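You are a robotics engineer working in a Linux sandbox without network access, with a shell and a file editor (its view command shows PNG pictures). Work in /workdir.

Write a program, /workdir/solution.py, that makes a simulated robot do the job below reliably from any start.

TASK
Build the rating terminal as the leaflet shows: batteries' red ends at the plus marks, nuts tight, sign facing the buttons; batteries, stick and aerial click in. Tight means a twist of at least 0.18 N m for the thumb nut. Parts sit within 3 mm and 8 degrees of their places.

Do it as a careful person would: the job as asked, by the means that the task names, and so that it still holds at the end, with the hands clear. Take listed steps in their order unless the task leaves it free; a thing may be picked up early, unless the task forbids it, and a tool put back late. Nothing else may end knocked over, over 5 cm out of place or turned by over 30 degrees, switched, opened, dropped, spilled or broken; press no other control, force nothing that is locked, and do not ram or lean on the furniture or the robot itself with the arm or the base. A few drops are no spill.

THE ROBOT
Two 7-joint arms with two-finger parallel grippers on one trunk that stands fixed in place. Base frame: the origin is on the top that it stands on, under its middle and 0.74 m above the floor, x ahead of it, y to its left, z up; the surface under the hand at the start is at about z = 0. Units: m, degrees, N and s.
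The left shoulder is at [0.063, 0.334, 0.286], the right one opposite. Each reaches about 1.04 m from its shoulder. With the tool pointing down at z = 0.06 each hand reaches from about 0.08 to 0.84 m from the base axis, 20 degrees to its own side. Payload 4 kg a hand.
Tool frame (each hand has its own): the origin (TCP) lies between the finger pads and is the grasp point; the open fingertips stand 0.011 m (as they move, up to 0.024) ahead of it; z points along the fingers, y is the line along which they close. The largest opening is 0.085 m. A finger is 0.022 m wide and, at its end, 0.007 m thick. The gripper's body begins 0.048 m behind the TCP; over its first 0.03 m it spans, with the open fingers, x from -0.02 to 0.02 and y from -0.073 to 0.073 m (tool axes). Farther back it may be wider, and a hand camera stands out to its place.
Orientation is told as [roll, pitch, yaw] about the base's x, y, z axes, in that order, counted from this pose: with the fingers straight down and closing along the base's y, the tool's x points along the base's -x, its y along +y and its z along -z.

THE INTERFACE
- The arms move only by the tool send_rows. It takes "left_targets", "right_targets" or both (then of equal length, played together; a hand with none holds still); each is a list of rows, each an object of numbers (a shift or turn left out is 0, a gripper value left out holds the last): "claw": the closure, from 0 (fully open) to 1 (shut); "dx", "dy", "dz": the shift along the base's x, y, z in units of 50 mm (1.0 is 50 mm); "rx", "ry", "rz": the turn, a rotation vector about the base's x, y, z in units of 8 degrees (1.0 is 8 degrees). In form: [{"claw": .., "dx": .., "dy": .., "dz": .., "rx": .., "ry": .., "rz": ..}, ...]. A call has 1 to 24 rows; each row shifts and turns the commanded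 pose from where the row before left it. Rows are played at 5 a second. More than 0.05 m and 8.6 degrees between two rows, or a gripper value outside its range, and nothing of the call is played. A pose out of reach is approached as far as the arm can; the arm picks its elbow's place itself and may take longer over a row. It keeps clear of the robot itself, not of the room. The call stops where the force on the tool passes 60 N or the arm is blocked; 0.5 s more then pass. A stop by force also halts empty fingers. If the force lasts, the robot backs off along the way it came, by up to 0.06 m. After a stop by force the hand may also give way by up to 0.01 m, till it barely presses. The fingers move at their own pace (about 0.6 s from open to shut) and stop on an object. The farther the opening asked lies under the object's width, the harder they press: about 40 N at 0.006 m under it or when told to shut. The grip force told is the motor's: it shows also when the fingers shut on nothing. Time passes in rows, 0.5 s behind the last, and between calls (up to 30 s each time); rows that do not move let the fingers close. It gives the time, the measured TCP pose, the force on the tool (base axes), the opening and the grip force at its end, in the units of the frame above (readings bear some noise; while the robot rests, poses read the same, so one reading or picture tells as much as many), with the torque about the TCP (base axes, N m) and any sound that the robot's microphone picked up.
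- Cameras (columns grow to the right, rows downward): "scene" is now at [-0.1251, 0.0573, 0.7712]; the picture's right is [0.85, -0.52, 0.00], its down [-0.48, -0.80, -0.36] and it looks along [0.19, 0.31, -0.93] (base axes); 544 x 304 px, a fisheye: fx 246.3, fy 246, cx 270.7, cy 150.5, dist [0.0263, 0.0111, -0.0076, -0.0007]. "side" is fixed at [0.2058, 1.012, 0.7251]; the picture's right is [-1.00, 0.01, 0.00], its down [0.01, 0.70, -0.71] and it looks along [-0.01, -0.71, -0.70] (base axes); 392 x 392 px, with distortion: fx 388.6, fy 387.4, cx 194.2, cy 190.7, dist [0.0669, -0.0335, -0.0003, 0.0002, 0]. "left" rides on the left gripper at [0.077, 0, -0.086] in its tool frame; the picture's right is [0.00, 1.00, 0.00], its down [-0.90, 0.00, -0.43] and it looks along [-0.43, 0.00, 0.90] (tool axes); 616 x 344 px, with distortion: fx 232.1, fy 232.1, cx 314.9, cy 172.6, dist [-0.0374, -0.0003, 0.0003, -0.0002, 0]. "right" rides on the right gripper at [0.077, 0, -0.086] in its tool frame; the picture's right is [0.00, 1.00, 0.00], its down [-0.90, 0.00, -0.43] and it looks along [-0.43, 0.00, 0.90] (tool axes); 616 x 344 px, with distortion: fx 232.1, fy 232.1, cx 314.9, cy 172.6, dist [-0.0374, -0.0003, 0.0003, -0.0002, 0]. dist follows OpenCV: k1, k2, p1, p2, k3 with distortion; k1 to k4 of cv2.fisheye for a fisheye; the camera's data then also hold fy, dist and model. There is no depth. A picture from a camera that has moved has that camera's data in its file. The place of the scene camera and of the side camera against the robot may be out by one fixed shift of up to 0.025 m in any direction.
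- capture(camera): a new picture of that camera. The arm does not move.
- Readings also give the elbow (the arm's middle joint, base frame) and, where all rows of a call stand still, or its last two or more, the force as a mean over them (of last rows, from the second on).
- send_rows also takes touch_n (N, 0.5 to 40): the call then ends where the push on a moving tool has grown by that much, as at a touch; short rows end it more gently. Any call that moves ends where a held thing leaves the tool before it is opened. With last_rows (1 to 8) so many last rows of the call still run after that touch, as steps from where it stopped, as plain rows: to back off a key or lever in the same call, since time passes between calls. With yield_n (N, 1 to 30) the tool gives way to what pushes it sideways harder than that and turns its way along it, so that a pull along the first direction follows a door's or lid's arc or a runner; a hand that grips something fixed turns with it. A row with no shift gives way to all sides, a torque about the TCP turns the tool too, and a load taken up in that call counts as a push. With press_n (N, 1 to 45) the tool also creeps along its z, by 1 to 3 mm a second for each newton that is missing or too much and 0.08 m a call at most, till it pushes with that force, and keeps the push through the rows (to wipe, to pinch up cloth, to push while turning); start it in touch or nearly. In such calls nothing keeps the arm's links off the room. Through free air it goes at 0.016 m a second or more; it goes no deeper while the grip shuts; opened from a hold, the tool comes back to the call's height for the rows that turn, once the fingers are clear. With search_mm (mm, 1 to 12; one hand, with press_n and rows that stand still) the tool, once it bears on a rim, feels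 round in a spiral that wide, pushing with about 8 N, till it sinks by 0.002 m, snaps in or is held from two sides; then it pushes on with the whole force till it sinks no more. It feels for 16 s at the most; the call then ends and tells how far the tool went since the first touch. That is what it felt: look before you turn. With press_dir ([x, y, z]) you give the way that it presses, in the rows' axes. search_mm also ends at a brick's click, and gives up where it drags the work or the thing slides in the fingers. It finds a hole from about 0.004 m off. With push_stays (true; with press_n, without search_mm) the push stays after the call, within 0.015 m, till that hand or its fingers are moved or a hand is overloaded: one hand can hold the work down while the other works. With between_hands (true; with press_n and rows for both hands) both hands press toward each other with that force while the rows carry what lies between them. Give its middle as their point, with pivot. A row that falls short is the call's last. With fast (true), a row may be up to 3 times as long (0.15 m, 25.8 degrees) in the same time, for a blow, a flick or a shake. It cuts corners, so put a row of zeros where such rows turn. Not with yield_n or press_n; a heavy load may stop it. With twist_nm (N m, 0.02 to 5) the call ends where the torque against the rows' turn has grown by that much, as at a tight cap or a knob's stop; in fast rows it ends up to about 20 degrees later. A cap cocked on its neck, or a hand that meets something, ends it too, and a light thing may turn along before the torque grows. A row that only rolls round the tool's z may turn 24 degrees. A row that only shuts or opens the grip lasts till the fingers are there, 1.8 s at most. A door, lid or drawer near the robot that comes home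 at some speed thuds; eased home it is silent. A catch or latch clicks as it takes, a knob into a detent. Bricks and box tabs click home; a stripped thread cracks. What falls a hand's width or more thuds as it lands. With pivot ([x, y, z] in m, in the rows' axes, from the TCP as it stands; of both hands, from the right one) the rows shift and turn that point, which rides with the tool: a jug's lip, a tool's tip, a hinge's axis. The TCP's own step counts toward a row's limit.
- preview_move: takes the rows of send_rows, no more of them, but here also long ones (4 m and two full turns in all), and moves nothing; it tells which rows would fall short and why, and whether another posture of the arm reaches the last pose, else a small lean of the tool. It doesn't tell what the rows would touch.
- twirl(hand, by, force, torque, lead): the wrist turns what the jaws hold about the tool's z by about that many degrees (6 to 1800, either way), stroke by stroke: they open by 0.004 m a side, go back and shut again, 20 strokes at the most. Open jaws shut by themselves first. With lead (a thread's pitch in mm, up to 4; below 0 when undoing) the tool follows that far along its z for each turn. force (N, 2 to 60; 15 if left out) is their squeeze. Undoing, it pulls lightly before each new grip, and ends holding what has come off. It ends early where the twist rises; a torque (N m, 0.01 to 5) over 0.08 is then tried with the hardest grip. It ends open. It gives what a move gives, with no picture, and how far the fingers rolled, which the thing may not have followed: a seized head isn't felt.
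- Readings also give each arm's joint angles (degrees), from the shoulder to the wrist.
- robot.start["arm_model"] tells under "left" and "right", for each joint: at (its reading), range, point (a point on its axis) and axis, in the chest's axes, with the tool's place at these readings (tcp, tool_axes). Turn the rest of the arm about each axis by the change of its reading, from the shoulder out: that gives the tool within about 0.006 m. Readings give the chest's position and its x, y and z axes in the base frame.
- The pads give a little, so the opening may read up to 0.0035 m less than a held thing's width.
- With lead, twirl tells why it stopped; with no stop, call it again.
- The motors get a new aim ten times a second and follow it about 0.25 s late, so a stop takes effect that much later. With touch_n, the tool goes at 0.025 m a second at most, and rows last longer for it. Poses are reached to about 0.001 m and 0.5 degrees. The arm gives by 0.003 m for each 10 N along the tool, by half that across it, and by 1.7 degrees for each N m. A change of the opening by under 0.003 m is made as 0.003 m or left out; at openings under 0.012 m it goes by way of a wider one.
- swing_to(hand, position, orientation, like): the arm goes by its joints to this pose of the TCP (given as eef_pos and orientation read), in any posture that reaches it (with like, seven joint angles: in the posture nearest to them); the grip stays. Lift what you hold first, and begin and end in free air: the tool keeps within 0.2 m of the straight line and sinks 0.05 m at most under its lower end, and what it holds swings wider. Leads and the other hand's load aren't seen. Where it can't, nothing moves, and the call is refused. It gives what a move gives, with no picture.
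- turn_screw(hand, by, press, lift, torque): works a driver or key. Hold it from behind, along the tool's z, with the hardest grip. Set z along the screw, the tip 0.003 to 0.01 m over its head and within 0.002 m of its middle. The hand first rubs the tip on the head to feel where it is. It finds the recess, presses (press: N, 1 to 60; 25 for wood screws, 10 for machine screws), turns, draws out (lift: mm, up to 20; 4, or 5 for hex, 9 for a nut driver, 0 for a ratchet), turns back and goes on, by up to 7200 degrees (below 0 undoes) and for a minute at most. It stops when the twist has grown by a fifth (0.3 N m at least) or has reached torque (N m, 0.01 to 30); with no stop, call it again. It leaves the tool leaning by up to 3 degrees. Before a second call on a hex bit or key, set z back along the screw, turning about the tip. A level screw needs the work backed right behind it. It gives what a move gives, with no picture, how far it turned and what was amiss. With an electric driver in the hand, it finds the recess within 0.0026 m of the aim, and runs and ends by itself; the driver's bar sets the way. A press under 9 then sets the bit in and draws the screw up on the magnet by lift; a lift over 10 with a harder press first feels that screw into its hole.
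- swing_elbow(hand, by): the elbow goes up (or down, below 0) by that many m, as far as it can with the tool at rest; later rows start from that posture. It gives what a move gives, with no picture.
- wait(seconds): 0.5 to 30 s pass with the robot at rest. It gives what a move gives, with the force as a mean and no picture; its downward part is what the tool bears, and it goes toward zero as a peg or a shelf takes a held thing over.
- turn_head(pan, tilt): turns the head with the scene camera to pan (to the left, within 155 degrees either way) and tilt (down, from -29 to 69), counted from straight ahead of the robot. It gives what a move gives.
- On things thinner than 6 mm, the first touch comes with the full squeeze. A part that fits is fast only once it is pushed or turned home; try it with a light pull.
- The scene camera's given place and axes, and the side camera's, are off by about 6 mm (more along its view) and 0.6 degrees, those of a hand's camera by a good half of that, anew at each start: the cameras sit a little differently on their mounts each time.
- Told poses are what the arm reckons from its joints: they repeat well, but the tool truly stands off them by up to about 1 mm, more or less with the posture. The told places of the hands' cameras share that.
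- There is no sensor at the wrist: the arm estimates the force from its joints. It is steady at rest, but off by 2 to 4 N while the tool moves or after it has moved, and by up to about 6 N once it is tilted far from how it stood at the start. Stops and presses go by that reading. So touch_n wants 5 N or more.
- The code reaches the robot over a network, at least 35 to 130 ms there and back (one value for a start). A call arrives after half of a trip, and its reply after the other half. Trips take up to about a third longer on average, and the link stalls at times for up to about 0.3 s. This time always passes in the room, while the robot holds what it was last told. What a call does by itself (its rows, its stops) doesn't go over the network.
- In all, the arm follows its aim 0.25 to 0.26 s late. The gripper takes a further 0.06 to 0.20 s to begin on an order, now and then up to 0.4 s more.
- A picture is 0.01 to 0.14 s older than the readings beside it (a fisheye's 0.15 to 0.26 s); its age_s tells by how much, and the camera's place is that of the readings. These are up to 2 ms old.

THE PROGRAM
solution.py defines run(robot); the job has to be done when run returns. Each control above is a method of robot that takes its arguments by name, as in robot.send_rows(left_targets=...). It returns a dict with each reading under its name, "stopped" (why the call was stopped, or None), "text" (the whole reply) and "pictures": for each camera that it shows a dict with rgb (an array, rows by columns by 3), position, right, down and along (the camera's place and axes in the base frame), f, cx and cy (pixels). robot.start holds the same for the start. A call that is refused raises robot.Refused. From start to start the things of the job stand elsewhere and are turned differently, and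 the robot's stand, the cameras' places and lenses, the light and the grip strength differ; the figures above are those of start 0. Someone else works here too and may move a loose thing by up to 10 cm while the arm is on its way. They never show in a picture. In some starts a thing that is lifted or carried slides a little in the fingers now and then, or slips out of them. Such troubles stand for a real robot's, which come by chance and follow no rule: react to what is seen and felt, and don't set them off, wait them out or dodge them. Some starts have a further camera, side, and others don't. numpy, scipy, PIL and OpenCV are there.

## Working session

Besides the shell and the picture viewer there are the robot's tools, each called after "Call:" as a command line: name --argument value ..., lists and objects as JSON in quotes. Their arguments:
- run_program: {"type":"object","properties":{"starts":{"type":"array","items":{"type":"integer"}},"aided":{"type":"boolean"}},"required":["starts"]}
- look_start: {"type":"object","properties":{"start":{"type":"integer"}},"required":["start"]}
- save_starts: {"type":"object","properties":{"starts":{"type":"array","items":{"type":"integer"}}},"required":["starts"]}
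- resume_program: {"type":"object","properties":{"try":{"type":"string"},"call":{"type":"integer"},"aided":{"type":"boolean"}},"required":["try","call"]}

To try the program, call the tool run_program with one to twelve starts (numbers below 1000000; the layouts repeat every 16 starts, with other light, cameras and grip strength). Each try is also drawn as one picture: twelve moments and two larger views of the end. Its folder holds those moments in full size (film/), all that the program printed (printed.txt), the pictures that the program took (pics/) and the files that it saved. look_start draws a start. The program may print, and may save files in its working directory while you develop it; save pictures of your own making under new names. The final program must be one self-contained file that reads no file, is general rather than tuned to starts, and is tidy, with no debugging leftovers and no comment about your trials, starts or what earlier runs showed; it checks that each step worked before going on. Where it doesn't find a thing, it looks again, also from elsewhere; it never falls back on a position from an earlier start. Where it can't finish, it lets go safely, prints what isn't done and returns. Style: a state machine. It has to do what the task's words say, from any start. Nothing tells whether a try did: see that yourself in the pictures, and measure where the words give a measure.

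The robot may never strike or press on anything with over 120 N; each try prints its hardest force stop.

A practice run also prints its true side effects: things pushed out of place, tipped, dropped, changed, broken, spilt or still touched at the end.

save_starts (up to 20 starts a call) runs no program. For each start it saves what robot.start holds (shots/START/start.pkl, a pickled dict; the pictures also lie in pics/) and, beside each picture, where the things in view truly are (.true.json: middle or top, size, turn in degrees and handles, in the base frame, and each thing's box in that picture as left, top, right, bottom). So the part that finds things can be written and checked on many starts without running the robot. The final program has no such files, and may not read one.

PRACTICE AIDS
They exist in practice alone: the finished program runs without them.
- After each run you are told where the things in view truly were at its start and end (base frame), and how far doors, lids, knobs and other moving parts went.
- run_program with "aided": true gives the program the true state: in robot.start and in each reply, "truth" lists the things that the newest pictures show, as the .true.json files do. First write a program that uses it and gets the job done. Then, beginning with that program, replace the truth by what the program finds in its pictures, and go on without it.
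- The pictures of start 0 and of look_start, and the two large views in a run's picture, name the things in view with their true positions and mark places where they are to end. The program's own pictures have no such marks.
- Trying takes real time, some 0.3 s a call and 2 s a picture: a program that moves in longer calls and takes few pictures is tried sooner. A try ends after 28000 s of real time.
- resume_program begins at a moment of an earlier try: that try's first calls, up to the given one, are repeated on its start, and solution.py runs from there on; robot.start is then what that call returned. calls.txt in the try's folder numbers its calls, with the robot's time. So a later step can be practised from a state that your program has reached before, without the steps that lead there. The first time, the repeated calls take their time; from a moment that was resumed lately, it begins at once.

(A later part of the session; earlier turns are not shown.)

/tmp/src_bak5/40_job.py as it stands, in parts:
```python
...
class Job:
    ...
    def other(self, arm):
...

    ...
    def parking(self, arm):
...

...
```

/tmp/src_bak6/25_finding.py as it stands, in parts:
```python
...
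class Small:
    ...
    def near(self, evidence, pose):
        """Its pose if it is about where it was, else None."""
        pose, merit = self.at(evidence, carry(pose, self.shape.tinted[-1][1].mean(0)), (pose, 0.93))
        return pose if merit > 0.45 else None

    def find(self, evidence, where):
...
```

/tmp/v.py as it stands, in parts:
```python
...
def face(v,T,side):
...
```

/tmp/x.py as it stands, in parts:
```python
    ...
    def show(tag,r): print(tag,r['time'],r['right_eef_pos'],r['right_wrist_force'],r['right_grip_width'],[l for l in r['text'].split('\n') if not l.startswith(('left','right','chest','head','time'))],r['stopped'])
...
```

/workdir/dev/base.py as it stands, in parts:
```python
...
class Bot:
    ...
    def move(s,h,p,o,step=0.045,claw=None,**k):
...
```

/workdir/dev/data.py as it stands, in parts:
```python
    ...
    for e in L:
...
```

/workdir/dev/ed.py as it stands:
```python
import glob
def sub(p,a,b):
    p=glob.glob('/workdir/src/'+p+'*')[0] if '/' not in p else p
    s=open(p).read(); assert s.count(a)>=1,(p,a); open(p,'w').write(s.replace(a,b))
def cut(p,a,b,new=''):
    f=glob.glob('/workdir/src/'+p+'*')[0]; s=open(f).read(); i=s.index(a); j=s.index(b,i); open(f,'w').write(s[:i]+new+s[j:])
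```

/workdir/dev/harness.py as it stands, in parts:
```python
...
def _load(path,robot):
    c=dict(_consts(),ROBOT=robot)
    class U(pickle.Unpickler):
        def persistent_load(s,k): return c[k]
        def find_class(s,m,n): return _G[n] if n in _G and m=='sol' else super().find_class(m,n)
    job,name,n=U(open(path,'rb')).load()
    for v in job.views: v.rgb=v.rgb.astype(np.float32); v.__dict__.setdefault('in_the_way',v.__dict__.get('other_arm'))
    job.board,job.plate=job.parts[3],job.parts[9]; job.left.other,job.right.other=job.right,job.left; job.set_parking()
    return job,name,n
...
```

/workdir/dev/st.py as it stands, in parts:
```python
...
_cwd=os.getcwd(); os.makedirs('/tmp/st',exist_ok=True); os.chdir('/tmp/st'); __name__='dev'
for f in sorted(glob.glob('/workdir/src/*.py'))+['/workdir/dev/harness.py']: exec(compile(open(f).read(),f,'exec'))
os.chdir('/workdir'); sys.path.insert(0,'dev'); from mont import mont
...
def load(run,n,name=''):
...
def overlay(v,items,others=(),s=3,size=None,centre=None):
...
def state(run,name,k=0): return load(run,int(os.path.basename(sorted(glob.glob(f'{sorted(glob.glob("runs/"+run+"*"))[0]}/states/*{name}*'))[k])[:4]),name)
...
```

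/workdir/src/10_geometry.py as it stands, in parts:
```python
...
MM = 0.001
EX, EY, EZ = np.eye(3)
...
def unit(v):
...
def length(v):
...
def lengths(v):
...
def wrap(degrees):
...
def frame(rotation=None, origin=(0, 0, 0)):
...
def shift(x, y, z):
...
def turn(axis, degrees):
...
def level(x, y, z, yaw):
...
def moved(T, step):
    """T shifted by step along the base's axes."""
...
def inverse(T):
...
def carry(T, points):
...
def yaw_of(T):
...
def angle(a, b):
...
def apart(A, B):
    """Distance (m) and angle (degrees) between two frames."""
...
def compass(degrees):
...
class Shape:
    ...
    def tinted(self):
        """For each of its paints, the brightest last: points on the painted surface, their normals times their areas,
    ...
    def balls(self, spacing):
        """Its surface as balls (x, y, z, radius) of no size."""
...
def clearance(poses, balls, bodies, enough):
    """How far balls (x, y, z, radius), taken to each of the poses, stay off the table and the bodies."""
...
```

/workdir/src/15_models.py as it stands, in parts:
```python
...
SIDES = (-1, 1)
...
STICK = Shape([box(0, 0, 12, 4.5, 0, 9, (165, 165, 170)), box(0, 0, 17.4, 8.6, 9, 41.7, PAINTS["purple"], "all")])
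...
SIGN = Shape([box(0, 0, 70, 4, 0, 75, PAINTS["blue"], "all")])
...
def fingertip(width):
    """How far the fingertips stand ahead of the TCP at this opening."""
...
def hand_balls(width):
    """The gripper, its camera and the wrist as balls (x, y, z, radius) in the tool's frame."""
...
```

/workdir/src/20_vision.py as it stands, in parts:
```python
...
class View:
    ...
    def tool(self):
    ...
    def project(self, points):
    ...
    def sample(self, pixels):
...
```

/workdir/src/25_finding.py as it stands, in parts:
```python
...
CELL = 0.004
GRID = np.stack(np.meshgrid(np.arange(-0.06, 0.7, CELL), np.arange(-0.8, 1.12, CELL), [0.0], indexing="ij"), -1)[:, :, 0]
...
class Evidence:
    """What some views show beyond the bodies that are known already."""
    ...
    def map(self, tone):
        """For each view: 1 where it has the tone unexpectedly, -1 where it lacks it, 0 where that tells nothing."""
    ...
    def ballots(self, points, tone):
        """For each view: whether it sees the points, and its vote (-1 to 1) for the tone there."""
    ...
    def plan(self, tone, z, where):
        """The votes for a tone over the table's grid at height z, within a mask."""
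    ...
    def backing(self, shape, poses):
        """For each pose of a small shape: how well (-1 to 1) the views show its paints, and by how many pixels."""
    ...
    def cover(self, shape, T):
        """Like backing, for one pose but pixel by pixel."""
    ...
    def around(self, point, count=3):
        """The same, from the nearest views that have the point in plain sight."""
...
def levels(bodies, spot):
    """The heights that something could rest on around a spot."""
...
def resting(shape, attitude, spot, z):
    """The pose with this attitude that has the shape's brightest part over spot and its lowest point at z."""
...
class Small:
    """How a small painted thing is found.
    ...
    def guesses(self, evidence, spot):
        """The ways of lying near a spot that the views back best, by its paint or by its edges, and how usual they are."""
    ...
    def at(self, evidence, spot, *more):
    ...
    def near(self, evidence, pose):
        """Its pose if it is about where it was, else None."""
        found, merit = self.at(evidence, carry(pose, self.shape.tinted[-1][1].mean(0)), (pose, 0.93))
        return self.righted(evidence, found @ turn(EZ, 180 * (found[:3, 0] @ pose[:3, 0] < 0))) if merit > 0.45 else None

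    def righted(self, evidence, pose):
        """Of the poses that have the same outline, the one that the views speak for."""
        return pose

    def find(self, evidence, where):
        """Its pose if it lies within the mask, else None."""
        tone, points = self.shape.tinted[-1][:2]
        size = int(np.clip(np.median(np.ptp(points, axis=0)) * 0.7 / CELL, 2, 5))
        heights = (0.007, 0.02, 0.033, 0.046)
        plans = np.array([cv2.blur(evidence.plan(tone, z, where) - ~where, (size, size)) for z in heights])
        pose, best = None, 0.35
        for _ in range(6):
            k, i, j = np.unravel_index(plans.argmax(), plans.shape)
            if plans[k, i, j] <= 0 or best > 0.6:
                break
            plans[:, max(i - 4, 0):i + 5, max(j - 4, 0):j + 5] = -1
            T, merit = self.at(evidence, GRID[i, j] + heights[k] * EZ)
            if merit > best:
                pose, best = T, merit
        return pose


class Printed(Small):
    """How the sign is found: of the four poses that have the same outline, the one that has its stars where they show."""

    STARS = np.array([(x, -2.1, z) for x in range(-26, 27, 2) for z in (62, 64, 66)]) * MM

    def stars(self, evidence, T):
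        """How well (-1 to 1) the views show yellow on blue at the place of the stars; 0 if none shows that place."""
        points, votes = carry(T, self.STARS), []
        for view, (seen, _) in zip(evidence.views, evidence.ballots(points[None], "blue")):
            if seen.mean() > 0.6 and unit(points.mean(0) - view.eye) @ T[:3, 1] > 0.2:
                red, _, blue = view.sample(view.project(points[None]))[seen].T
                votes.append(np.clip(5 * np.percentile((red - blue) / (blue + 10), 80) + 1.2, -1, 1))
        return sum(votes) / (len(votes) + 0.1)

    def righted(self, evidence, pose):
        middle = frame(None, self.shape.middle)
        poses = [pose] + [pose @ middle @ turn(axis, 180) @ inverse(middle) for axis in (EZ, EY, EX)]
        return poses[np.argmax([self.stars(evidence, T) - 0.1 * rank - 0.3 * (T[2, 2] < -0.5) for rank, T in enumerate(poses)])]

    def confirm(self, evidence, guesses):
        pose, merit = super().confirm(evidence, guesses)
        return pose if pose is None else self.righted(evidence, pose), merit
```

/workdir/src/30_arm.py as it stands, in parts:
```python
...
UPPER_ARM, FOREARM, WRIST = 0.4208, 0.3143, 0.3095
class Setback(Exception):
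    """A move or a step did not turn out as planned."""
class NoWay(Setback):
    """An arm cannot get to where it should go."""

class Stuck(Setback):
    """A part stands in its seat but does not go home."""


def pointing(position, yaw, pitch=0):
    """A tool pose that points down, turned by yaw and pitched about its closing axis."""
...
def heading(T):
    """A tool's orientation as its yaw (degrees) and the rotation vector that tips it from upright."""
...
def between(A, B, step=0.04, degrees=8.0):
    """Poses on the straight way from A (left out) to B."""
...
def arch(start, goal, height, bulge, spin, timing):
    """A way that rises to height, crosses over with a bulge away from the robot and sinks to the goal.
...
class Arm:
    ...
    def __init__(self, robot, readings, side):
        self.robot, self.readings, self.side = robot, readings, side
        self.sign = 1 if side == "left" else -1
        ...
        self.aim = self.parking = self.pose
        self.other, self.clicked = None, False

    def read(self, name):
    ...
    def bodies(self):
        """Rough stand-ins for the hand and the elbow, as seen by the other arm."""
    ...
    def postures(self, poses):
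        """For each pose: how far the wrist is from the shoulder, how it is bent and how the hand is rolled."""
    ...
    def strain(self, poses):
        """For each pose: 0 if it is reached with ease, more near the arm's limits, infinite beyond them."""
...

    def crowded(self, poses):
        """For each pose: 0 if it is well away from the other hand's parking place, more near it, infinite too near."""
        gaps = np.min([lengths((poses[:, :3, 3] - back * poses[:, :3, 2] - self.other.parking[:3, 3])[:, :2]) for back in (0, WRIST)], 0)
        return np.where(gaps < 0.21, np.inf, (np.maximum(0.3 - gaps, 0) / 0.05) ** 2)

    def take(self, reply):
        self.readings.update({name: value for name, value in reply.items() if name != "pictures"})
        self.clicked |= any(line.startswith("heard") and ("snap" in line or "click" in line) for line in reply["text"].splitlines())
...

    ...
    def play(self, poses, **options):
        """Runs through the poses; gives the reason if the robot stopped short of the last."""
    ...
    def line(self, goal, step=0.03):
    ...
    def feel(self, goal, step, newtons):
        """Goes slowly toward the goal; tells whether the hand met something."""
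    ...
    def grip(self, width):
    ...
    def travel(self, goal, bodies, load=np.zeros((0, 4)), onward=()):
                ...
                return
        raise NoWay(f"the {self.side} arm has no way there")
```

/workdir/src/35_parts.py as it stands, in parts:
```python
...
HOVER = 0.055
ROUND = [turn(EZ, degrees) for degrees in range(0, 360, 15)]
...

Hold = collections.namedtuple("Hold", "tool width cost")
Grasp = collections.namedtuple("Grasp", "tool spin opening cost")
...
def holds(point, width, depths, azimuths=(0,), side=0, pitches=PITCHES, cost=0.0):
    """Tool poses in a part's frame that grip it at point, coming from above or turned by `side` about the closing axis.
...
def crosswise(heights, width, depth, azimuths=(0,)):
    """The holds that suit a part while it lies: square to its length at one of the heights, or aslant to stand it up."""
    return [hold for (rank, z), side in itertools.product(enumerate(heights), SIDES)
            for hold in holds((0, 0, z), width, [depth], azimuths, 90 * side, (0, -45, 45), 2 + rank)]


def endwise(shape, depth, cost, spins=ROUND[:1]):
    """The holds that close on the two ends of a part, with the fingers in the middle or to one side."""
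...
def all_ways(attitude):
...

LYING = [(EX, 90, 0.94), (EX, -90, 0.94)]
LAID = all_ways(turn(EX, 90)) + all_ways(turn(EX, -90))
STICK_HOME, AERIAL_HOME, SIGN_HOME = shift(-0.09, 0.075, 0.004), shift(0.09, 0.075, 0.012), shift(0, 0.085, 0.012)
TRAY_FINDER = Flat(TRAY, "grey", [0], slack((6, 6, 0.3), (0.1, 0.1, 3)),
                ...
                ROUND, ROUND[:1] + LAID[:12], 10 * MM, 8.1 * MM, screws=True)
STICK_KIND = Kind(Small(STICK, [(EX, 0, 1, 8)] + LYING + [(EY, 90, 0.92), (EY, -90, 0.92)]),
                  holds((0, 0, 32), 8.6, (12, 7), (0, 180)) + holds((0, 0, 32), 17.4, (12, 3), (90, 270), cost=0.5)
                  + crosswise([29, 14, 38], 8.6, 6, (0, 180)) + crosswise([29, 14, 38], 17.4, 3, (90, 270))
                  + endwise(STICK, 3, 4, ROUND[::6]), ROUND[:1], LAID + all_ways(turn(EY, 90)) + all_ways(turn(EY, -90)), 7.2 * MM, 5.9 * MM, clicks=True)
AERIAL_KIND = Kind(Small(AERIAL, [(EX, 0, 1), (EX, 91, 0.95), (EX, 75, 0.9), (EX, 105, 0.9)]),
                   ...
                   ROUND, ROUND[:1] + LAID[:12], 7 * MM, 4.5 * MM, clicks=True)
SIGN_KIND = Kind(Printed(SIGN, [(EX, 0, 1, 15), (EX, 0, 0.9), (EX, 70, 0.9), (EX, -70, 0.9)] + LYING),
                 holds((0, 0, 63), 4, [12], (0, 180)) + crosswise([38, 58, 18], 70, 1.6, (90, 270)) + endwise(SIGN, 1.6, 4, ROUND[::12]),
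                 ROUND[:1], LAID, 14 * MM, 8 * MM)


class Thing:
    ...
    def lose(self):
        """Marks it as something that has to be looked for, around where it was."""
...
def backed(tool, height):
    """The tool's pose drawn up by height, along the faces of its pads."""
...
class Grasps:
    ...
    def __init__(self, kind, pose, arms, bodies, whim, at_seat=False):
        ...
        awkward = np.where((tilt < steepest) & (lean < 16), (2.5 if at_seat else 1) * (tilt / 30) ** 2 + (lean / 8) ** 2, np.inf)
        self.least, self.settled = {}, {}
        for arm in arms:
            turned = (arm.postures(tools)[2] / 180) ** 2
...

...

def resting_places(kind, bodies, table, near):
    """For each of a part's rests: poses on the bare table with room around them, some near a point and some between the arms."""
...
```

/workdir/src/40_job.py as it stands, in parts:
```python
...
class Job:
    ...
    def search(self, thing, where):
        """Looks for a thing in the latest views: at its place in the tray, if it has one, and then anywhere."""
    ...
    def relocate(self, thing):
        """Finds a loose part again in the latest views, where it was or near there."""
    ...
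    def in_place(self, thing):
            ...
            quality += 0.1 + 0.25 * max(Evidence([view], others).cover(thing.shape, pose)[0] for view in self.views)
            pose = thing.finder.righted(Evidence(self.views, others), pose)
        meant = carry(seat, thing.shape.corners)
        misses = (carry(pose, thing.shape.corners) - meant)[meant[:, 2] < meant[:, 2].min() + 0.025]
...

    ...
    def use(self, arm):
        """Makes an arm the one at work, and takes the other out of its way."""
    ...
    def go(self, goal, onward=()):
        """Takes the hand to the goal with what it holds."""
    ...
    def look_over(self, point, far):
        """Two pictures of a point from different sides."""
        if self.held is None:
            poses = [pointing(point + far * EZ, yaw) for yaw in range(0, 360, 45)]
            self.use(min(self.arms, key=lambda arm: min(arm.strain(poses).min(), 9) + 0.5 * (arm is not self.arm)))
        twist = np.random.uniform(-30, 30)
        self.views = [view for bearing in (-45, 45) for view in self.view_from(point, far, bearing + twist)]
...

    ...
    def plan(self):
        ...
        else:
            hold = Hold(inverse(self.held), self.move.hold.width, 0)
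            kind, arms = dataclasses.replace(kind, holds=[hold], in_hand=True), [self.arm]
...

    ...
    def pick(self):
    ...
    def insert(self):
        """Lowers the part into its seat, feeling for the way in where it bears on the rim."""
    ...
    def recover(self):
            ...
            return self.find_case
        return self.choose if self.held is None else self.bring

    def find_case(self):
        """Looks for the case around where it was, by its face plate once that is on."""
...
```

View /tmp/a.png

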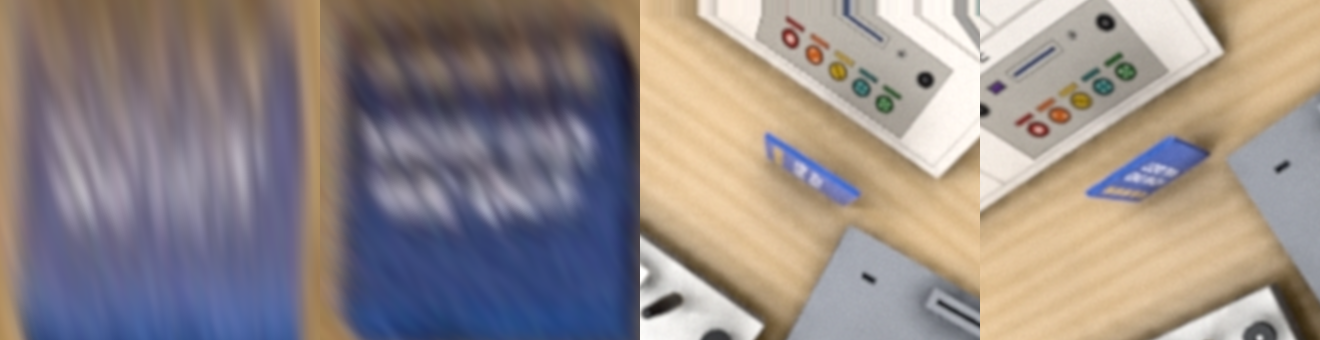

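```bash
cd /workdir; cat > /tmp/e.py <<'EOF'
import sys; sys.path.insert(0,'/workdir/dev')
from ed import *
s=open('/workdir/src/25_finding.py').read(); i=s.index('class Printed(Small)')
open('/workdir/src/25_finding.py','w').write(s[:i]+'''class Marked(Small):
    """How a flat block is found: of the four poses that have the same outline, the one that has its marks where they show.

    marks(evidence, pose) tells how well they do so.
    """

    def __init__(self, shape, rests, marks):
        super().__init__(shape, rests)
        self.marks = marks

    def look_alikes(self, pose):
        middle = frame(None, self.shape.solids[-1].middle)
        return [pose] + [pose @ middle @ turn(axis, 180) @ inverse(middle) for axis in (EZ, EY, EX)]

    def righted(self, evidence, pose):
        poses = self.look_alikes(pose)
        return poses[np.argmax([self.marks(evidence, T) - 0.1 * rank for rank, T in enumerate(poses)])]

    def confirm(self, evidence, guesses):
        pose, merit = super().confirm(evidence, guesses)
        return pose if pose is None else self.righted(evidence, pose), merit

    def near(self, evidence, pose):
        found = super().near(evidence, pose)
        return found if found is None else self.righted(evidence, min(self.look_alikes(found), key=lambda T: apart(T, pose)[1]))


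def sign_print(evidence, T):
    """How well the views show the sign's stars, its words and the blank band below them; 0 if none shows its face."""
    total = 0
    for heights, weight in (((62, 64, 66), 1), ((30, 32, 44, 46), 1), ((8, 11, 14), -1)):
        points, votes = carry(T, np.array([(x, -2.1, z) for x in range(-26, 27, 2) for z in heights]) * MM), []
        for view, (seen, _) in zip(evidence.views, evidence.ballots(points[None], "blue")):
            if seen.mean() > 0.6 and unit(points.mean(0) - view.eye) @ T[:3, 1] > 0.2:
                red, _, blue = view.sample(view.project(points[None]))[seen].T
                votes.append(np.clip(5 * np.percentile((red - blue) / (blue + 10), 80) + 1.2, -1, 1))
        total += weight * sum(votes) / (len(votes) + 0.1)
    return total


def stick_plug(evidence, T):
    """How well the views show the plug of a stick that lies on the bare table; 0 where they cannot tell."""
    total, count = evidence.votes(carry(T, np.array([[(x, 0, z) for x in (-3, 0, 3) for z in (2, 3.5, 5)]]) * MM), "any")
    return total.sum() / (count.sum() + 3) * (abs(T[2, 2]) < 0.7)
''')
sub('25','''        found, merit = self.at(evidence, carry(pose, self.shape.tinted[-1][1].mean(0)), (pose, 0.93))
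        return self.righted(evidence, found @ turn(EZ, 180 * (found[:3, 0] @ pose[:3, 0] < 0))) if merit > 0.45 else None

    def righted(self, evidence, pose):
        """Of the poses that have the same outline, the one that the views speak for."""
        return pose
''','''        pose, merit = self.at(evidence, carry(pose, self.shape.tinted[-1][1].mean(0)), (pose, 0.93))
        return pose if merit > 0.45 else None
''')
sub('40','''            pose = thing.finder.righted(Evidence(self.views, others), pose)
''','''        if isinstance(thing.finder, Marked):
            pose = thing.finder.righted(Evidence(self.views, others), pose)
''')
sub('35','Small(STICK, [(EX, 0, 1, 8)] + LYING + [(EY, 90, 0.92), (EY, -90, 0.92)]),','Marked(STICK, [(EX, 0, 1, 8), (EX, 0, 0.95), (EX, 90, 0.94), (EY, 90, 0.94)], stick_plug),')
sub('35','Printed(SIGN, [(EX, 0, 1, 15), (EX, 0, 0.9), (EX, 70, 0.9), (EX, -70, 0.9)] + LYING),','Marked(SIGN, [(EX, 0, 1, 15), (EX, 0, 0.92), (EY, 90, 0.92), (EX, 90, 0.94), (EX, 70, 0.9), (EX, 20, 0.9)], sign_print),')
sub('35','LYING = [(EX, 90, 0.94), (EX, -90, 0.94)]\n','')
# frail holds
sub('35','Hold = collections.namedtuple("Hold", "tool width cost")','Hold = collections.namedtuple("Hold", "tool width cost frail", defaults=[False])  # a frail hold is no good for pushing')
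sub('35','''    return [hold for (rank, z), side in itertools.product(enumerate(heights), SIDES)
''','''    return [hold._replace(frail=True) for (rank, z), side in itertools.product(enumerate(heights), SIDES)
''')
sub('35','''        self.least, self.settled = {}, {}
''','''        awkward += np.repeat([15 * (hold.frail and at_seat and kind.clicks) for hold in kind.holds], len(kind.spins))
        self.least, self.settled = {}, {}
''')
sub('40','hold = Hold(inverse(self.held), self.move.hold.width, 0)','hold = self.move.hold._replace(tool=inverse(self.held), cost=0)')
sub('35','ROUND[:1], LAID + all_ways(turn(EY, 90)) + all_ways(turn(EY, -90)), 7.2 * MM, 5.9 * MM, clicks=True)','ROUND[:1], ROUND[::2] + LAID + ON_EDGE, 7.2 * MM, 5.9 * MM, clicks=True)')
sub('35','LAID = all_ways(turn(EX, 90)) + all_ways(turn(EX, -90))\n','LAID, ON_EDGE = (all_ways(turn(axis, 90)) + all_ways(turn(axis, -90)) for axis in (EX, EY))\n')
sub('35','''holds((0, 0, 63), 4, [12], (0, 180)) + crosswise([38, 58, 18], 70, 1.6, (90, 270)) + endwise(SIGN, 1.6, 4, ROUND[::12]),
                 ROUND[:1], LAID, 14''','''holds((0, 0, 63), 4, [12], (0, 180)) + crosswise([38, 58, 18], 70, 1.6, (90, 270)) + endwise(SIGN, 1.6, 4, ROUND[::12])
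                 + [hold for side, z in itertools.product(SIDES, (55, 20))
                    for hold in holds((side * 20, 0, z), 4, [12], (0, 180), -90 * side, (-45, 0, 45), 2)],
                 ROUND[:1], LAID + ON_EDGE, 14''')
EOF
python /tmp/e.py; cat > /tmp/t.py <<'EOF'
exec(open('/workdir/dev/st.py').read())
side,aim,goal,Ts,ld,onward,rd=pickle.load(open(sorted(glob.glob('runs/033_start20/states/*noway*'))[1],'rb'))
job=state('033_start20','recover',-3); arm=job.left; balls=hand_balls(.04); bodies=job.bodies()+job.right.bodies
print(goal, arm.strain([goal]), clearance([goal],balls,bodies,.05))
spin=wrap(heading(goal)[0]-heading(aim)[0])
for h,b,tm in ((0,0,None),(0,.07,None),(0,.15,0.5),(0,.15,0),(0,.15,1)):
  for d in (spin,spin-np.copysign(360,spin)):
    w=arch(aim,goal,h,b,d,tm); p=np.array(arm.postures(w)); print(b,tm,round(d),np.isinf(arm.strain(w)).sum(),p.min(1),p.max(1),round(clearance(w,balls,bodies,.05),3))
EOF
python /tmp/t.py; cat > dev/ch.py <<'EOF'
exec(open('/workdir/dev/st.py').read())
import time
np.random.seed(1)
job=state('032_start14','choose',-1)
def chain(t,pose):
    job.part,job.held,job.misfits=t,None,0; t.fitted=False; t.pose=pose; t.tries=0; out=[]
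    for k in range(6):
        t0=time.time()
        try: m=job.plan()
        except Setback as e: out.append('NO'); break
        seat=np.allclose(m.goal,job.seat(t)); out.append(f"{'seat' if seat else 'st%.0f'%angle(m.goal[:3,2],EZ)}:{m.cost:.0f}/{angle(m.pick.tool[:3,2],-EZ):.0f},{angle(m.place.tool[:3,2],-EZ):.0f}/w{m.hold.width*1e3:.0f}/{time.time()-t0:.0f}s")
        if seat: break
        t.pose=m.goal; t.tries+=1
    t.pose=job.seat(t); return ' '.join(out)
for idx,atts in ((12,[(EX,90),(EY,90)]),(13,[(EX,91)]),(14,[(EX,90),(EY,90),(EY,-90),(EX,180)])):
    t=job.parts[idx]
    for o in job.parts[idx+1:]: o.fitted=False; o.pose=None
    for o in job.parts[:idx]: o.fitted=True; o.pose=job.seat(o)
    for ax,d in atts:
        for yaw in (10,130):
            P=resting(t.shape,turn(EZ,yaw)@turn(ax,d),np.array([.33,-.1,0]),0.012)
            print(t.name,ax,d,yaw,chain(t,P),flush=True)
EOF
python dev/ch.py
```

```text
Traceback (most recent call last):
  File "/tmp/t.py", line 3, in <module>
    job=state('033_start20','recover',-3); arm=job.left; balls=hand_balls(.04); bodies=job.bodies()+job.right.bodies
  File "<string>", line 41, in state
  File "<string>", line 9, in load
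  File "/workdir/dev/harness.py", line 60, in _load
    job,name,n=U(open(path,'rb')).load()
               ~~~~~~~~~~~~~~~~~~~~~~~^^
  File "/workdir/dev/harness.py", line 59, in find_class
    def find_class(s,m,n): return _G[n] if n in _G and m=='sol' else super().find_class(m,n)
                                                                     ~~~~~~~~~~~~~~~~~~^^^^^
AttributeError: Can't get attribute 'Printed' on <module 'dev' from '/tmp/t.py'>
Traceback (most recent call last):
  File "/workdir/dev/ch.py", line 4, in <module>
    job=state('032_start14','choose',-1)
  File "<string>", line 41, in state
  File "<string>", line 9, in load
  File "/workdir/dev/harness.py", line 60, in _load
    job,name,n=U(open(path,'rb')).load()
               ~~~~~~~~~~~~~~~~~~~~~~~^^
  File "/workdir/dev/harness.py", line 59, in find_class
    def find_class(s,m,n): return _G[n] if n in _G and m=='sol' else super().find_class(m,n)
                                                                     ~~~~~~~~~~~~~~~~~~^^^^^
AttributeError: Can't get attribute 'Printed' on <module 'dev' from '/workdir/dev/ch.py'>
```

```bash
cd /workdir; sed -i "s/def find_class(s,m,n): return _G\[n\]/def find_class(s,m,n): n={'Printed':'Marked'}.get(n,n); return _G[n]/" dev/harness.py; python /tmp/t.py; python dev/ch.py
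```

```text
[[ 0.91 -0.36  0.19  0.3 ]
 [-0.35 -0.93 -0.08  0.09]
 [ 0.21  0.   -0.98  0.3 ]
 [ 0.    0.    0.    1.  ]] [0.] 0.05
0 None 98 0 [  0.28  51.28 -35.76] [ 0.43 69.17 31.13] 0.05
0 None -262 11 [   0.2     8.64 -139.96] [  0.43  65.59 170.02] 0.05
0.07 None 98 0 [  0.28  51.28 -40.91] [ 0.48 71.64 31.13] 0.05
0.07 None -262 7 [   0.22    6.34 -162.26] [  0.46  66.13 154.43] 0.05
0.15 0.5 98 0 [  0.28  51.28 -80.54] [ 0.57 83.32 31.13] 0.025
0.15 0.5 -262 1 [   0.28   37.9  -174.72] [  0.57  83.32 172.88] 0.024
0.15 0 98 0 [  0.28  51.28 -21.77] [ 0.58 89.23 31.13] 0.011
0.15 0 -262 14 [  0.09  44.93 -28.62] [ 0.58 89.97 31.13] -0.025
0.15 1 98 0 [  0.28  51.28 -90.69] [ 0.5  70.52 31.13] 0.05
0.15 1 -262 3 [   0.28   51.28 -179.74] [  0.51  85.23 174.22] 0.05
memory stick [1. 0. 0.] 90 10 st0:8/45,45/w17/1s seat:1/0,0/w9/0s
memory stick [1. 0. 0.] 90 130 st0:8/45,45/w17/1s seat:1/0,0/w9/0s
memory stick [0. 1. 0.] 90 10 st0:9/45,45/w9/1s seat:0/0,0/w9/0s
memory stick [0. 1. 0.] 90 130 st0:8/45,45/w9/1s seat:1/0,0/w9/0s
aerial [1. 0. 0.] 91 10 st0:8/46,45/w13/0s seat:0/0,0/w13/0s
aerial [1. 0. 0.] 91 130 st0:8/46,45/w13/0s seat:0/0,0/w13/0s
sign [1. 0. 0.] 90 10 st90:4/0,0/w75/1s seat:12/45,45/w70/0s
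sign [1. 0. 0.] 90 130 st90:4/0,0/w70/1s seat:12/45,45/w70/0s
sign [0. 1. 0.] 90 10 st90:2/0,0/w4/1s seat:12/45,45/w4/0s
sign [0. 1. 0.] 90 130 st90:2/0,0/w4/0s seat:11/45,45/w4/0s
sign [0. 1. 0.] -90 10 seat:9/45,45/w4/0s
sign [0. 1. 0.] -90 130 seat:10/45,45/w4/0s
sign [1. 0. 0.] 180 10 st90:8/45,45/w4/1s seat:10/45,45/w4/0s
sign [1. 0. 0.] 180 130 st90:8/45,45/w4/1s seat:11/45,45/w4/0s
```

```bash
cd /workdir; sed -i 's/noway\*.))\[1\]/noway*'"'"'))[3]/' /tmp/t.py; python /tmp/t.py; cat > /tmp/e.py <<'EOF'
import sys; sys.path.insert(0,'/workdir/dev')
from ed import *
sub('30','''class Stuck(Setback):''','''class NoGrasp(Setback):
    """No grasp fits around a part where it lies."""


class Stuck(Setback):''')
sub('30','self.other, self.clicked = None, False','self.other, self.clicked, self.barred = None, False, []')
cut('30','    def crowded(self, poses):','    def take(self','''    def crowded(self, poses):
        """For each pose: what it costs that it is near the other hand's parking place, or like one that there was no way to."""
        gaps = np.min([lengths((poses[:, :3, 3] - back * poses[:, :3, 2] - self.other.parking[:3, 3])[:, :2]) for back in (0, WRIST)], 0)
        alike = sum((lengths((poses - T)[:, :3, 3]) < 0.09) & (np.abs(poses - T)[:, :3, :3].max((1, 2)) < 0.4) for T in self.barred)
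        return np.where(gaps < 0.21, np.inf, (np.maximum(0.3 - gaps, 0) / 0.05) ** 2) + 3 * alike

''')
sub('30','''        raise NoWay(f"the {self.side} arm has no way there")''','''        self.barred.append(goal)
        raise NoWay(f"the {self.side} arm has no way there")''')
sub('40','''            if self.held is None:
                thing.lose()
            raise Setback(f"no grasp takes the {thing.name} further")
''','''            raise NoGrasp(f"no grasp takes the {thing.name} further")
''')
sub('40','''        return self.choose if self.held is None else self.bring

    def find_case''','''        if self.held is None and isinstance(self.failed, NoGrasp):
            return self.draw_out
        return self.choose if self.held is None else self.bring

    def draw_out(self):
        """Draws a part that is hemmed in out into the open, with the shut fingertips pressed on its top."""
        thing = self.part
        self.look_over(thing.centre, 0.15)
        self.relocate(thing)
        if thing.pose is None:
            return self.seek
        with contextlib.suppress(NoGrasp):
            self.plan()
            return self.approach
        for arm, tool, step in ways_out(thing.shape, thing.pose, self.arms, self.bodies(thing), thing.tries):
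            self.use(arm)
            self.go(backed(tool, HOVER), [tool, moved(tool, step)])
            arm.grip(0)
            if arm.feel(moved(tool, -8 * MM * EZ), 3 * MM, 6):
                arm.play(between(arm.aim, moved(arm.aim, step), 4 * MM), press_n=7, press_dir=[0, 0, -1])
            arm.line(backed(arm.aim, HOVER))
            break
        thing.lose()
        return self.choose

    def find_case''')
sub('35','''def resting_places(''','''def ways_out(shape, pose, arms, bodies, whim):
    """Ways to draw a part into the open, the best first: an arm, the pose of its shut fingers on the part's top, and a step."""
    def room(step):
        return sum(clearance([shift(*step * share)], halo, bodies, 5 * MM) for share in (0.5, 1)) + whim * np.random.random() * MM

    skin = shape.balls(6 * MM)
    skin[:, :3] = carry(pose, skin[:, :3])
    bottom, top = skin[:, 2].min(), np.r_[carry(pose, shape.middle)[:2], skin[:, 2].max() + fingertip(0)]
    halo = skin * (1, 1, 0, 0) + (0, 0, bottom + 0.025, 0.02)
    for step in sorted((far * compass(degrees) for far in (0.04, 0.07) for degrees in range(0, 360, 15)), key=room, reverse=True):
        course = np.array([shift(*step * share) for share in np.linspace(0, 1, 8)])
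        if clearance(course[1:], skin[skin[:, 2] > bottom + 3 * MM], bodies, 0) > -2 * MM:
            for lead, arm in itertools.product((0, 3 * MM, 6 * MM), arms):
                tools = np.array([pointing(top + lead * unit(step), yaw) for yaw in range(0, 360, 15)])
                costs = arm.strain(tools) + arm.strain(course[-1] @ shift(0, 0, HOVER) @ tools) + arm.crowded(tools)
                for k in np.argsort(costs)[:np.sum(costs < 3)]:
                    if clearance(course @ tools[k], hand_balls(0), bodies, MM) > 0:
                        yield arm, tools[k], step


def resting_places(''')
EOF
python /tmp/e.py; cat > /tmp/t.py <<'EOF'
exec(open('/workdir/dev/st.py').read())
import time
for run,k in (('033_start21',-5),('033_start19',-3),('033_start19',-2)):
    job=state(run,'recover',k); t=job.part; t.pose=job.search(t,job.table)
    for a in job.arms: a.barred=[]
    if t.pose is None: print('nf'); continue
    t0=time.time(); w=next(ways_out(t.shape,t.pose,job.arms,job.bodies(t),1),None)
    print(run,t.centre*1e3,w and (w[0].side,w[1][:3,3]*1e3,heading(w[1])[0],w[2]*1e3),time.time()-t0)
for run,n in (('033_start19',660),('033_start20',737),('033_start19',869),('033_start19',891)):
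    job=load(run,n); t=job.part; c=t.centre; job.relocate(t); print(run,n,(t.centre-c)*1e3,angle(t.pose[:3,2],EZ))
job=state('033_start24','recover',-3); t=job.part; t.pose=job.search(t,job.table); print(t.pose)
EOF
sed -i 's/job.left.other,job.right.other=job.right,job.left; job.set_parking()/job.left.other,job.right.other=job.right,job.left; job.set_parking(); [a.__dict__.setdefault("barred",[]) for a in job.arms]/' dev/harness.py; python /tmp/t.py
```

```text
[[-0.61 -0.5   0.61  0.12]
 [-0.36  0.87  0.35  0.22]
 [-0.71 -0.   -0.71  0.08]
 [ 0.    0.    0.    1.  ]] [0.35] 0.02591871068168463
0 None 150 9 [ 0.14 34.32 -1.3 ] [ 0.52 78.68 43.62] -0.081
0 None -210 10 [  0.22  44.35 -43.82] [ 0.52 78.68  0.75] -0.018
0.07 None 150 8 [ 0.12 28.29 -1.3 ] [ 0.52 78.68 57.33] -0.064
0.07 None -210 7 [  0.23  44.13 -39.72] [ 0.52 78.68  0.75] 0.009
0.15 0.5 150 11 [   0.15   20.95 -178.93] [  0.52  78.72 159.54] 0.002
0.15 0.5 -210 10 [   0.15   20.95 -157.5 ] [ 0.52 78.72 22.42] 0.002
0.15 0 150 12 [   0.15   21.18 -179.76] [  0.52  78.68 174.82] 0.001
0.15 0 -210 14 [   0.15   21.18 -179.76] [  0.52  78.68 178.74] 0.001
0.15 1 150 22 [   0.09   20.71 -167.67] [  0.52  78.72 175.21] -0.089
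0.15 1 -210 6 [  0.19  32.32 -18.13] [ 0.52 78.72 22.5 ] -0.042
033_start21 [317.29  61.82   4.13] ('left', array([317.29,  61.82,  32.76]), np.float64(29.999999999969994), array([-70.,   0.,   0.])) 0.08309030532836914
033_start19 [299.23 471.65  67.2 ] ('left', array([299.23, 471.65, 112.35]), np.float64(89.99999999990997), array([ 28.28, -28.28,   0.  ])) 0.04510378837585449
033_start19 [299.23 471.65  67.2 ] ('left', array([299.23, 471.65, 112.35]), np.float64(89.99999999990997), array([-34.64,  20.  ,   0.  ])) 0.049332380294799805
033_start19 660 [2.54 8.65 0.14] 90.27081882213346
033_start20 737 [ 6.69 -6.07 -0.01] 90.00651499483183
033_start19 869 [1.36 4.35 8.35] 1.1646943654407413
033_start19 891 [ 3.67 -0.13  8.12] 0.7472991221593961
None
```

```bash
cd /workdir; cat dev/fb.sh; cat dev/fb.py | head -30; cat > /tmp/e.py <<'EOF'
import sys; sys.path.insert(0,'/workdir/dev')
from ed import *
cut('25','        size = int(np.clip(np.median(np.ptp(points','        pose, best = None, 0.35','''        thinnest, middling, _ = np.sort(np.ptp(points, axis=0))
        size = int(np.clip(0.7 * min(middling, 3 * thinnest) / CELL, 2, 5))
        heights = (0.007, 0.02, 0.033, 0.046)
        plans = np.array([cv2.blur(plan - ~where, (size, size)) * (1 + cv2.GaussianBlur(plan.clip(0), (0, 0), 0.3 * middling / CELL))
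                          for plan in (evidence.plan(tone, z, where) for z in heights)])
''')
EOF
python /tmp/e.py; cat > /tmp/t.py <<'EOF'
exec(open('/workdir/dev/st.py').read())
for run in ('033_start24','032_start14'):
  for k in range(-1,-9,-1):
    job=state(run,'recover',k); t=job.part; P=job.search(t,job.table); print(run,k,len(job.views),None if P is None else (carry(P,t.shape.middle)*1e3,P[:3,2],P[:3,1]),flush=True)
EOF
python /tmp/t.py
```

```text
export OMP_NUM_THREADS=1 OPENBLAS_NUM_THREADS=1; cd /workdir; R=${R:-"030_start* 029_start12"}; set -f
python dev/fb.py button $R > /tmp/b1.txt & python dev/fb.py "${1:-nut|batt|stick|aerial|sign}" $R > /tmp/b2.txt; wait; cat /tmp/b1.txt /tmp/b2.txt
# finder benchmark on the saved pick states: fb.py name-pattern run-glob...
import sys; A=sys.argv[:]
exec(open('/workdir/dev/st.py').read())
import re
res=collections.defaultdict(list)
for g in A[2:]:
  for d in sorted(glob.glob('runs/'+g)):
    run=os.path.basename(d)
    for l in open(d+'/log.txt'):
        m=re.match(r'\[(\d+) t=.*\] pick +\[(.*?)\] tip(\d+) \| (.*?) \[(.*?)\] t(\d+)',l)
        if not m or not re.search(A[1],m[4]): continue
        c=(np.array(m[2].split(),float)+np.array(m[5].split(),float))*MM
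        job=load(run,int(m[1]),'pick'); t=job.part
        if length(c-t.centre)>.03: continue
        job.tray.pose=true_tray(int(run.split('start')[1])) if run<'031' else job.tray.pose
        if run=='030_start6' and 'nut' in t.name: continue
        ev=Evidence(job.views,job.bodies(t)); rng=np.random.default_rng(int(m[1]))
        if isinstance(t.finder,Small): T,q=t.finder.at(ev,carry(t.pose,t.shape.tinted[-1][1].mean(0))+rng.normal(size=3)*(.002,.002,0))
        else: T,q=t.finder.refine(ev,t.pose)
        if T is None: print(run,m[1],t.name,'NONE'); continue
        e=(carry(T,t.shape.middle)-c)*1e3; tip=angle(T[:3,2],EZ); bad=length(e[:2])>3.3 or abs(e[2])>2.6 or ('battery' not in t.name and abs(tip-int(m[6]))>8)
        res[t.name.split()[-1]].append(np.r_[e,q])
        if bad or q<.55: print(run,m[1],t.name,e.round(1),round(tip),'true',m[6],round(q,2),flush=True)
for k,v in res.items(): v=np.array(v); print(k,len(v),'mean',v.mean(0),'sd',v.std(0),'minq',v[:,3].min().round(2))
033_start24 -1 8 None
033_start24 -2 8 None
033_start24 -3 8 None
033_start24 -4 8 None
033_start24 -5 8 None
033_start24 -6 8 None
033_start24 -7 8 None
033_start24 -8 8 None
032_start14 -1 8 (array([ 371.87, -369.8 ,   36.71]), array([-0., -0., -1.]), array([ 0.78, -0.63,  0.  ]))
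032_start14 -2 8 (array([ 372.58, -370.16,   36.  ]), array([-0.01, -0.01, -1.  ]), array([ 0.77, -0.63,  0.  ]))
032_start14 -3 8 (array([ 371.99, -369.34,   37.38]), array([-0.01, -0.  , -1.  ]), array([ 0.78, -0.63, -0.  ]))
032_start14 -4 8 (array([ 372.29, -369.67,   37.09]), array([ 0.  , -0.01, -1.  ]), array([ 0.78, -0.63,  0.01]))
032_start14 -5 8 (array([ 371.75, -369.9 ,   36.26]), array([ 0., -0., -1.]), array([ 0.78, -0.63,  0.  ]))
032_start14 -6 8 (array([ 372.31, -368.81,   37.04]), array([-0.  ,  0.01, -1.  ]), array([ 0.78, -0.63, -0.01]))
032_start14 -7 8 (array([ 371.82, -369.48,   36.83]), array([-0.,  0., -1.]), array([ 0.78, -0.63, -0.01]))
032_start14 -8 8 (array([ 372.18, -369.29,   36.33]), array([-0., -0., -1.]), array([ 0.78, -0.63, -0.  ]))
```

```bash
cd /workdir; cat > /tmp/t.py <<'EOF'
exec(open('/workdir/dev/st.py').read())
job=state('033_start24','recover',-3); t=job.part; ev=Evidence(job.views,job.bodies(t))
c=np.array([.42,.059,.035]); i,j=np.unravel_index(lengths(GRID[...,:2]-c[:2]).argmin(),GRID.shape[:2])
ps=[ev.plan('blue',z,job.table) for z in (.007,.02,.033,.046)]
for p in ps: q=cv2.blur(p,(2,2)); print(q[i-3:i+4,j-9:j+10].max().round(2),q.max().round(2),GRID[np.unravel_index(q.argmax(),q.shape)])
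T,m=t.finder.at(ev,c); print(m,T); print(job.leaflet[:3,3],yaw_of(job.leaflet))
e=ev.around(c); print(len(e.views),[length(v.eye-c) for v in e.views], [(bool(s[0,0]),round(float(x[0,0]),2)) for s,x in ev.ballots(c[None,None],'blue')])
EOF
python /tmp/t.py
```

```text
-0.1 0.0 [-0.06 -0.8   0.  ]
-0.04 0.0 [-0.06 -0.8   0.  ]
-0.09 0.0 [-0.06 -0.8   0.  ]
0.24 0.24 [0.42 0.04 0.  ]
0 None
[0.5  0.18 0.  ] -90.00000000027003
3 [0.37058083111017315, 0.4060275265531625, 0.41941126609743246] [(True, -0.79), (True, -0.56), (True, -0.62), (True, -0.99), (False, 0.0), (True, 0.06), (True, -1.0), (False, 0.0)]
```

```bash
cd /workdir; cat > /tmp/t.py <<'EOF'
exec(open('/workdir/dev/st.py').read())
ims=[]
for k in (-14,-3):
  job=state('033_start24','recover',k); t=job.part; ev=Evidence(job.views,job.bodies(t))
  c=np.array([.42,.059,.035]); e=ev.around(c)
  for fl in (0,):
    P=level(*c,-87+fl)@turn(EY,90)@shift(0,0,-.0375)
    print(len(job.views),e.backing(SIGN,P[None]),e.cover(SIGN,P),levels(e.known,c),t.finder.confirm(e,[(P,1)])[1],len(t.finder.guesses(e,c)))
  for v,m in list(zip(e.views,e.map('blue')))[:2]:
    ims.append(overlay(v,[(SIGN,P)],[],s=3,size=90)); p=v.project(c)
    ims.append(cv2.cvtColor(cv2.resize(cv2.getRectSubPix(((m+1)*127).astype(np.uint8),(90,90),tuple(map(float,p))),(270,270)),cv2.COLOR_GRAY2BGR))
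cv2.imwrite('/tmp/a.png',np.vstack([np.hstack(ims[:4]),np.hstack(ims[4:8])]))
EOF
python /tmp/t.py
```

```text
2 (array([0.]), array([0.])) (0.0, 0) [0.] 0 0
8 (array([-0.29]), array([-419.88])) (np.float64(-0.2451345567623177), np.float32(-554.7395)) [0.] 0 0Traceback (most recent call last):
  File "/tmp/t.py", line 12, in <module>
    cv2.imwrite('/tmp/a.png',np.vstack([np.hstack(ims[:4]),np.hstack(ims[4:8])]))
                                                           ~~~~~~~~~^^^^^^^^^^
    return _nx.concatenate(arrs, 1, dtype=dtype, casting=casting)
           ~~~~~~~~~~~~~~~^^^^^^^^^^^^^^^^^^^^^^^^^^^^^^^^^^^^^^^
ValueError: need at least one array to concatenate
```

View /tmp/a.png

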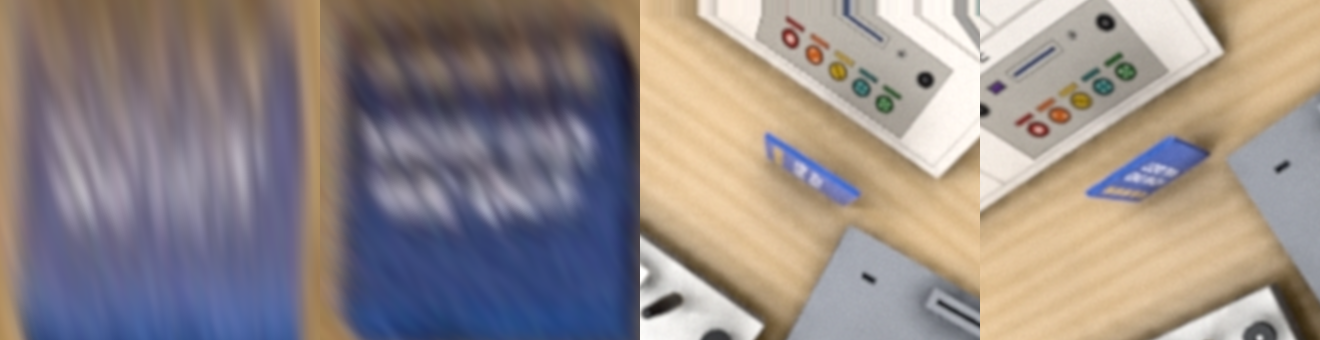

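```bash
cd /workdir; grep -n "DROP" runs/033_start24/log.txt; cat > /tmp/t.py <<'EOF'
exec(open('/workdir/dev/st.py').read())
c=np.array([.42,.059,.035]); P=level(*c,-87)@turn(EY,90)@shift(0,0,-.0375)
job=state('033_start24','recover',-14); top_=np.hstack([overlay(v,[(SIGN,P)],[],s=1) for v in job.views]); ims=[]
job=state('033_start24','recover',-3); t=job.part; e=Evidence(job.views,job.bodies(t)).around(c)
for v,m in list(zip(e.views,e.map('blue')))[:3]:
    ims.append(overlay(v,[(SIGN,P)],[],s=3,size=68)); p=v.project(c)
    ims.append(cv2.cvtColor(cv2.resize(cv2.getRectSubPix(((m+1)*127).astype(np.uint8),(68,68),tuple(map(float,p))),(204,204)),cv2.COLOR_GRAY2BGR))
cv2.imwrite('/tmp/a.png',np.vstack([top_[:,:1224],np.hstack(ims)]))
EOF
python /tmp/t.py
```

```text
316:  ** DROP memory stick [368.41   5.38 101.14]
352:  ** DROP aerial [ 393.38 -206.11  150.66]
384:  ** DROP sign [420.55 -29.2  141.59]
```

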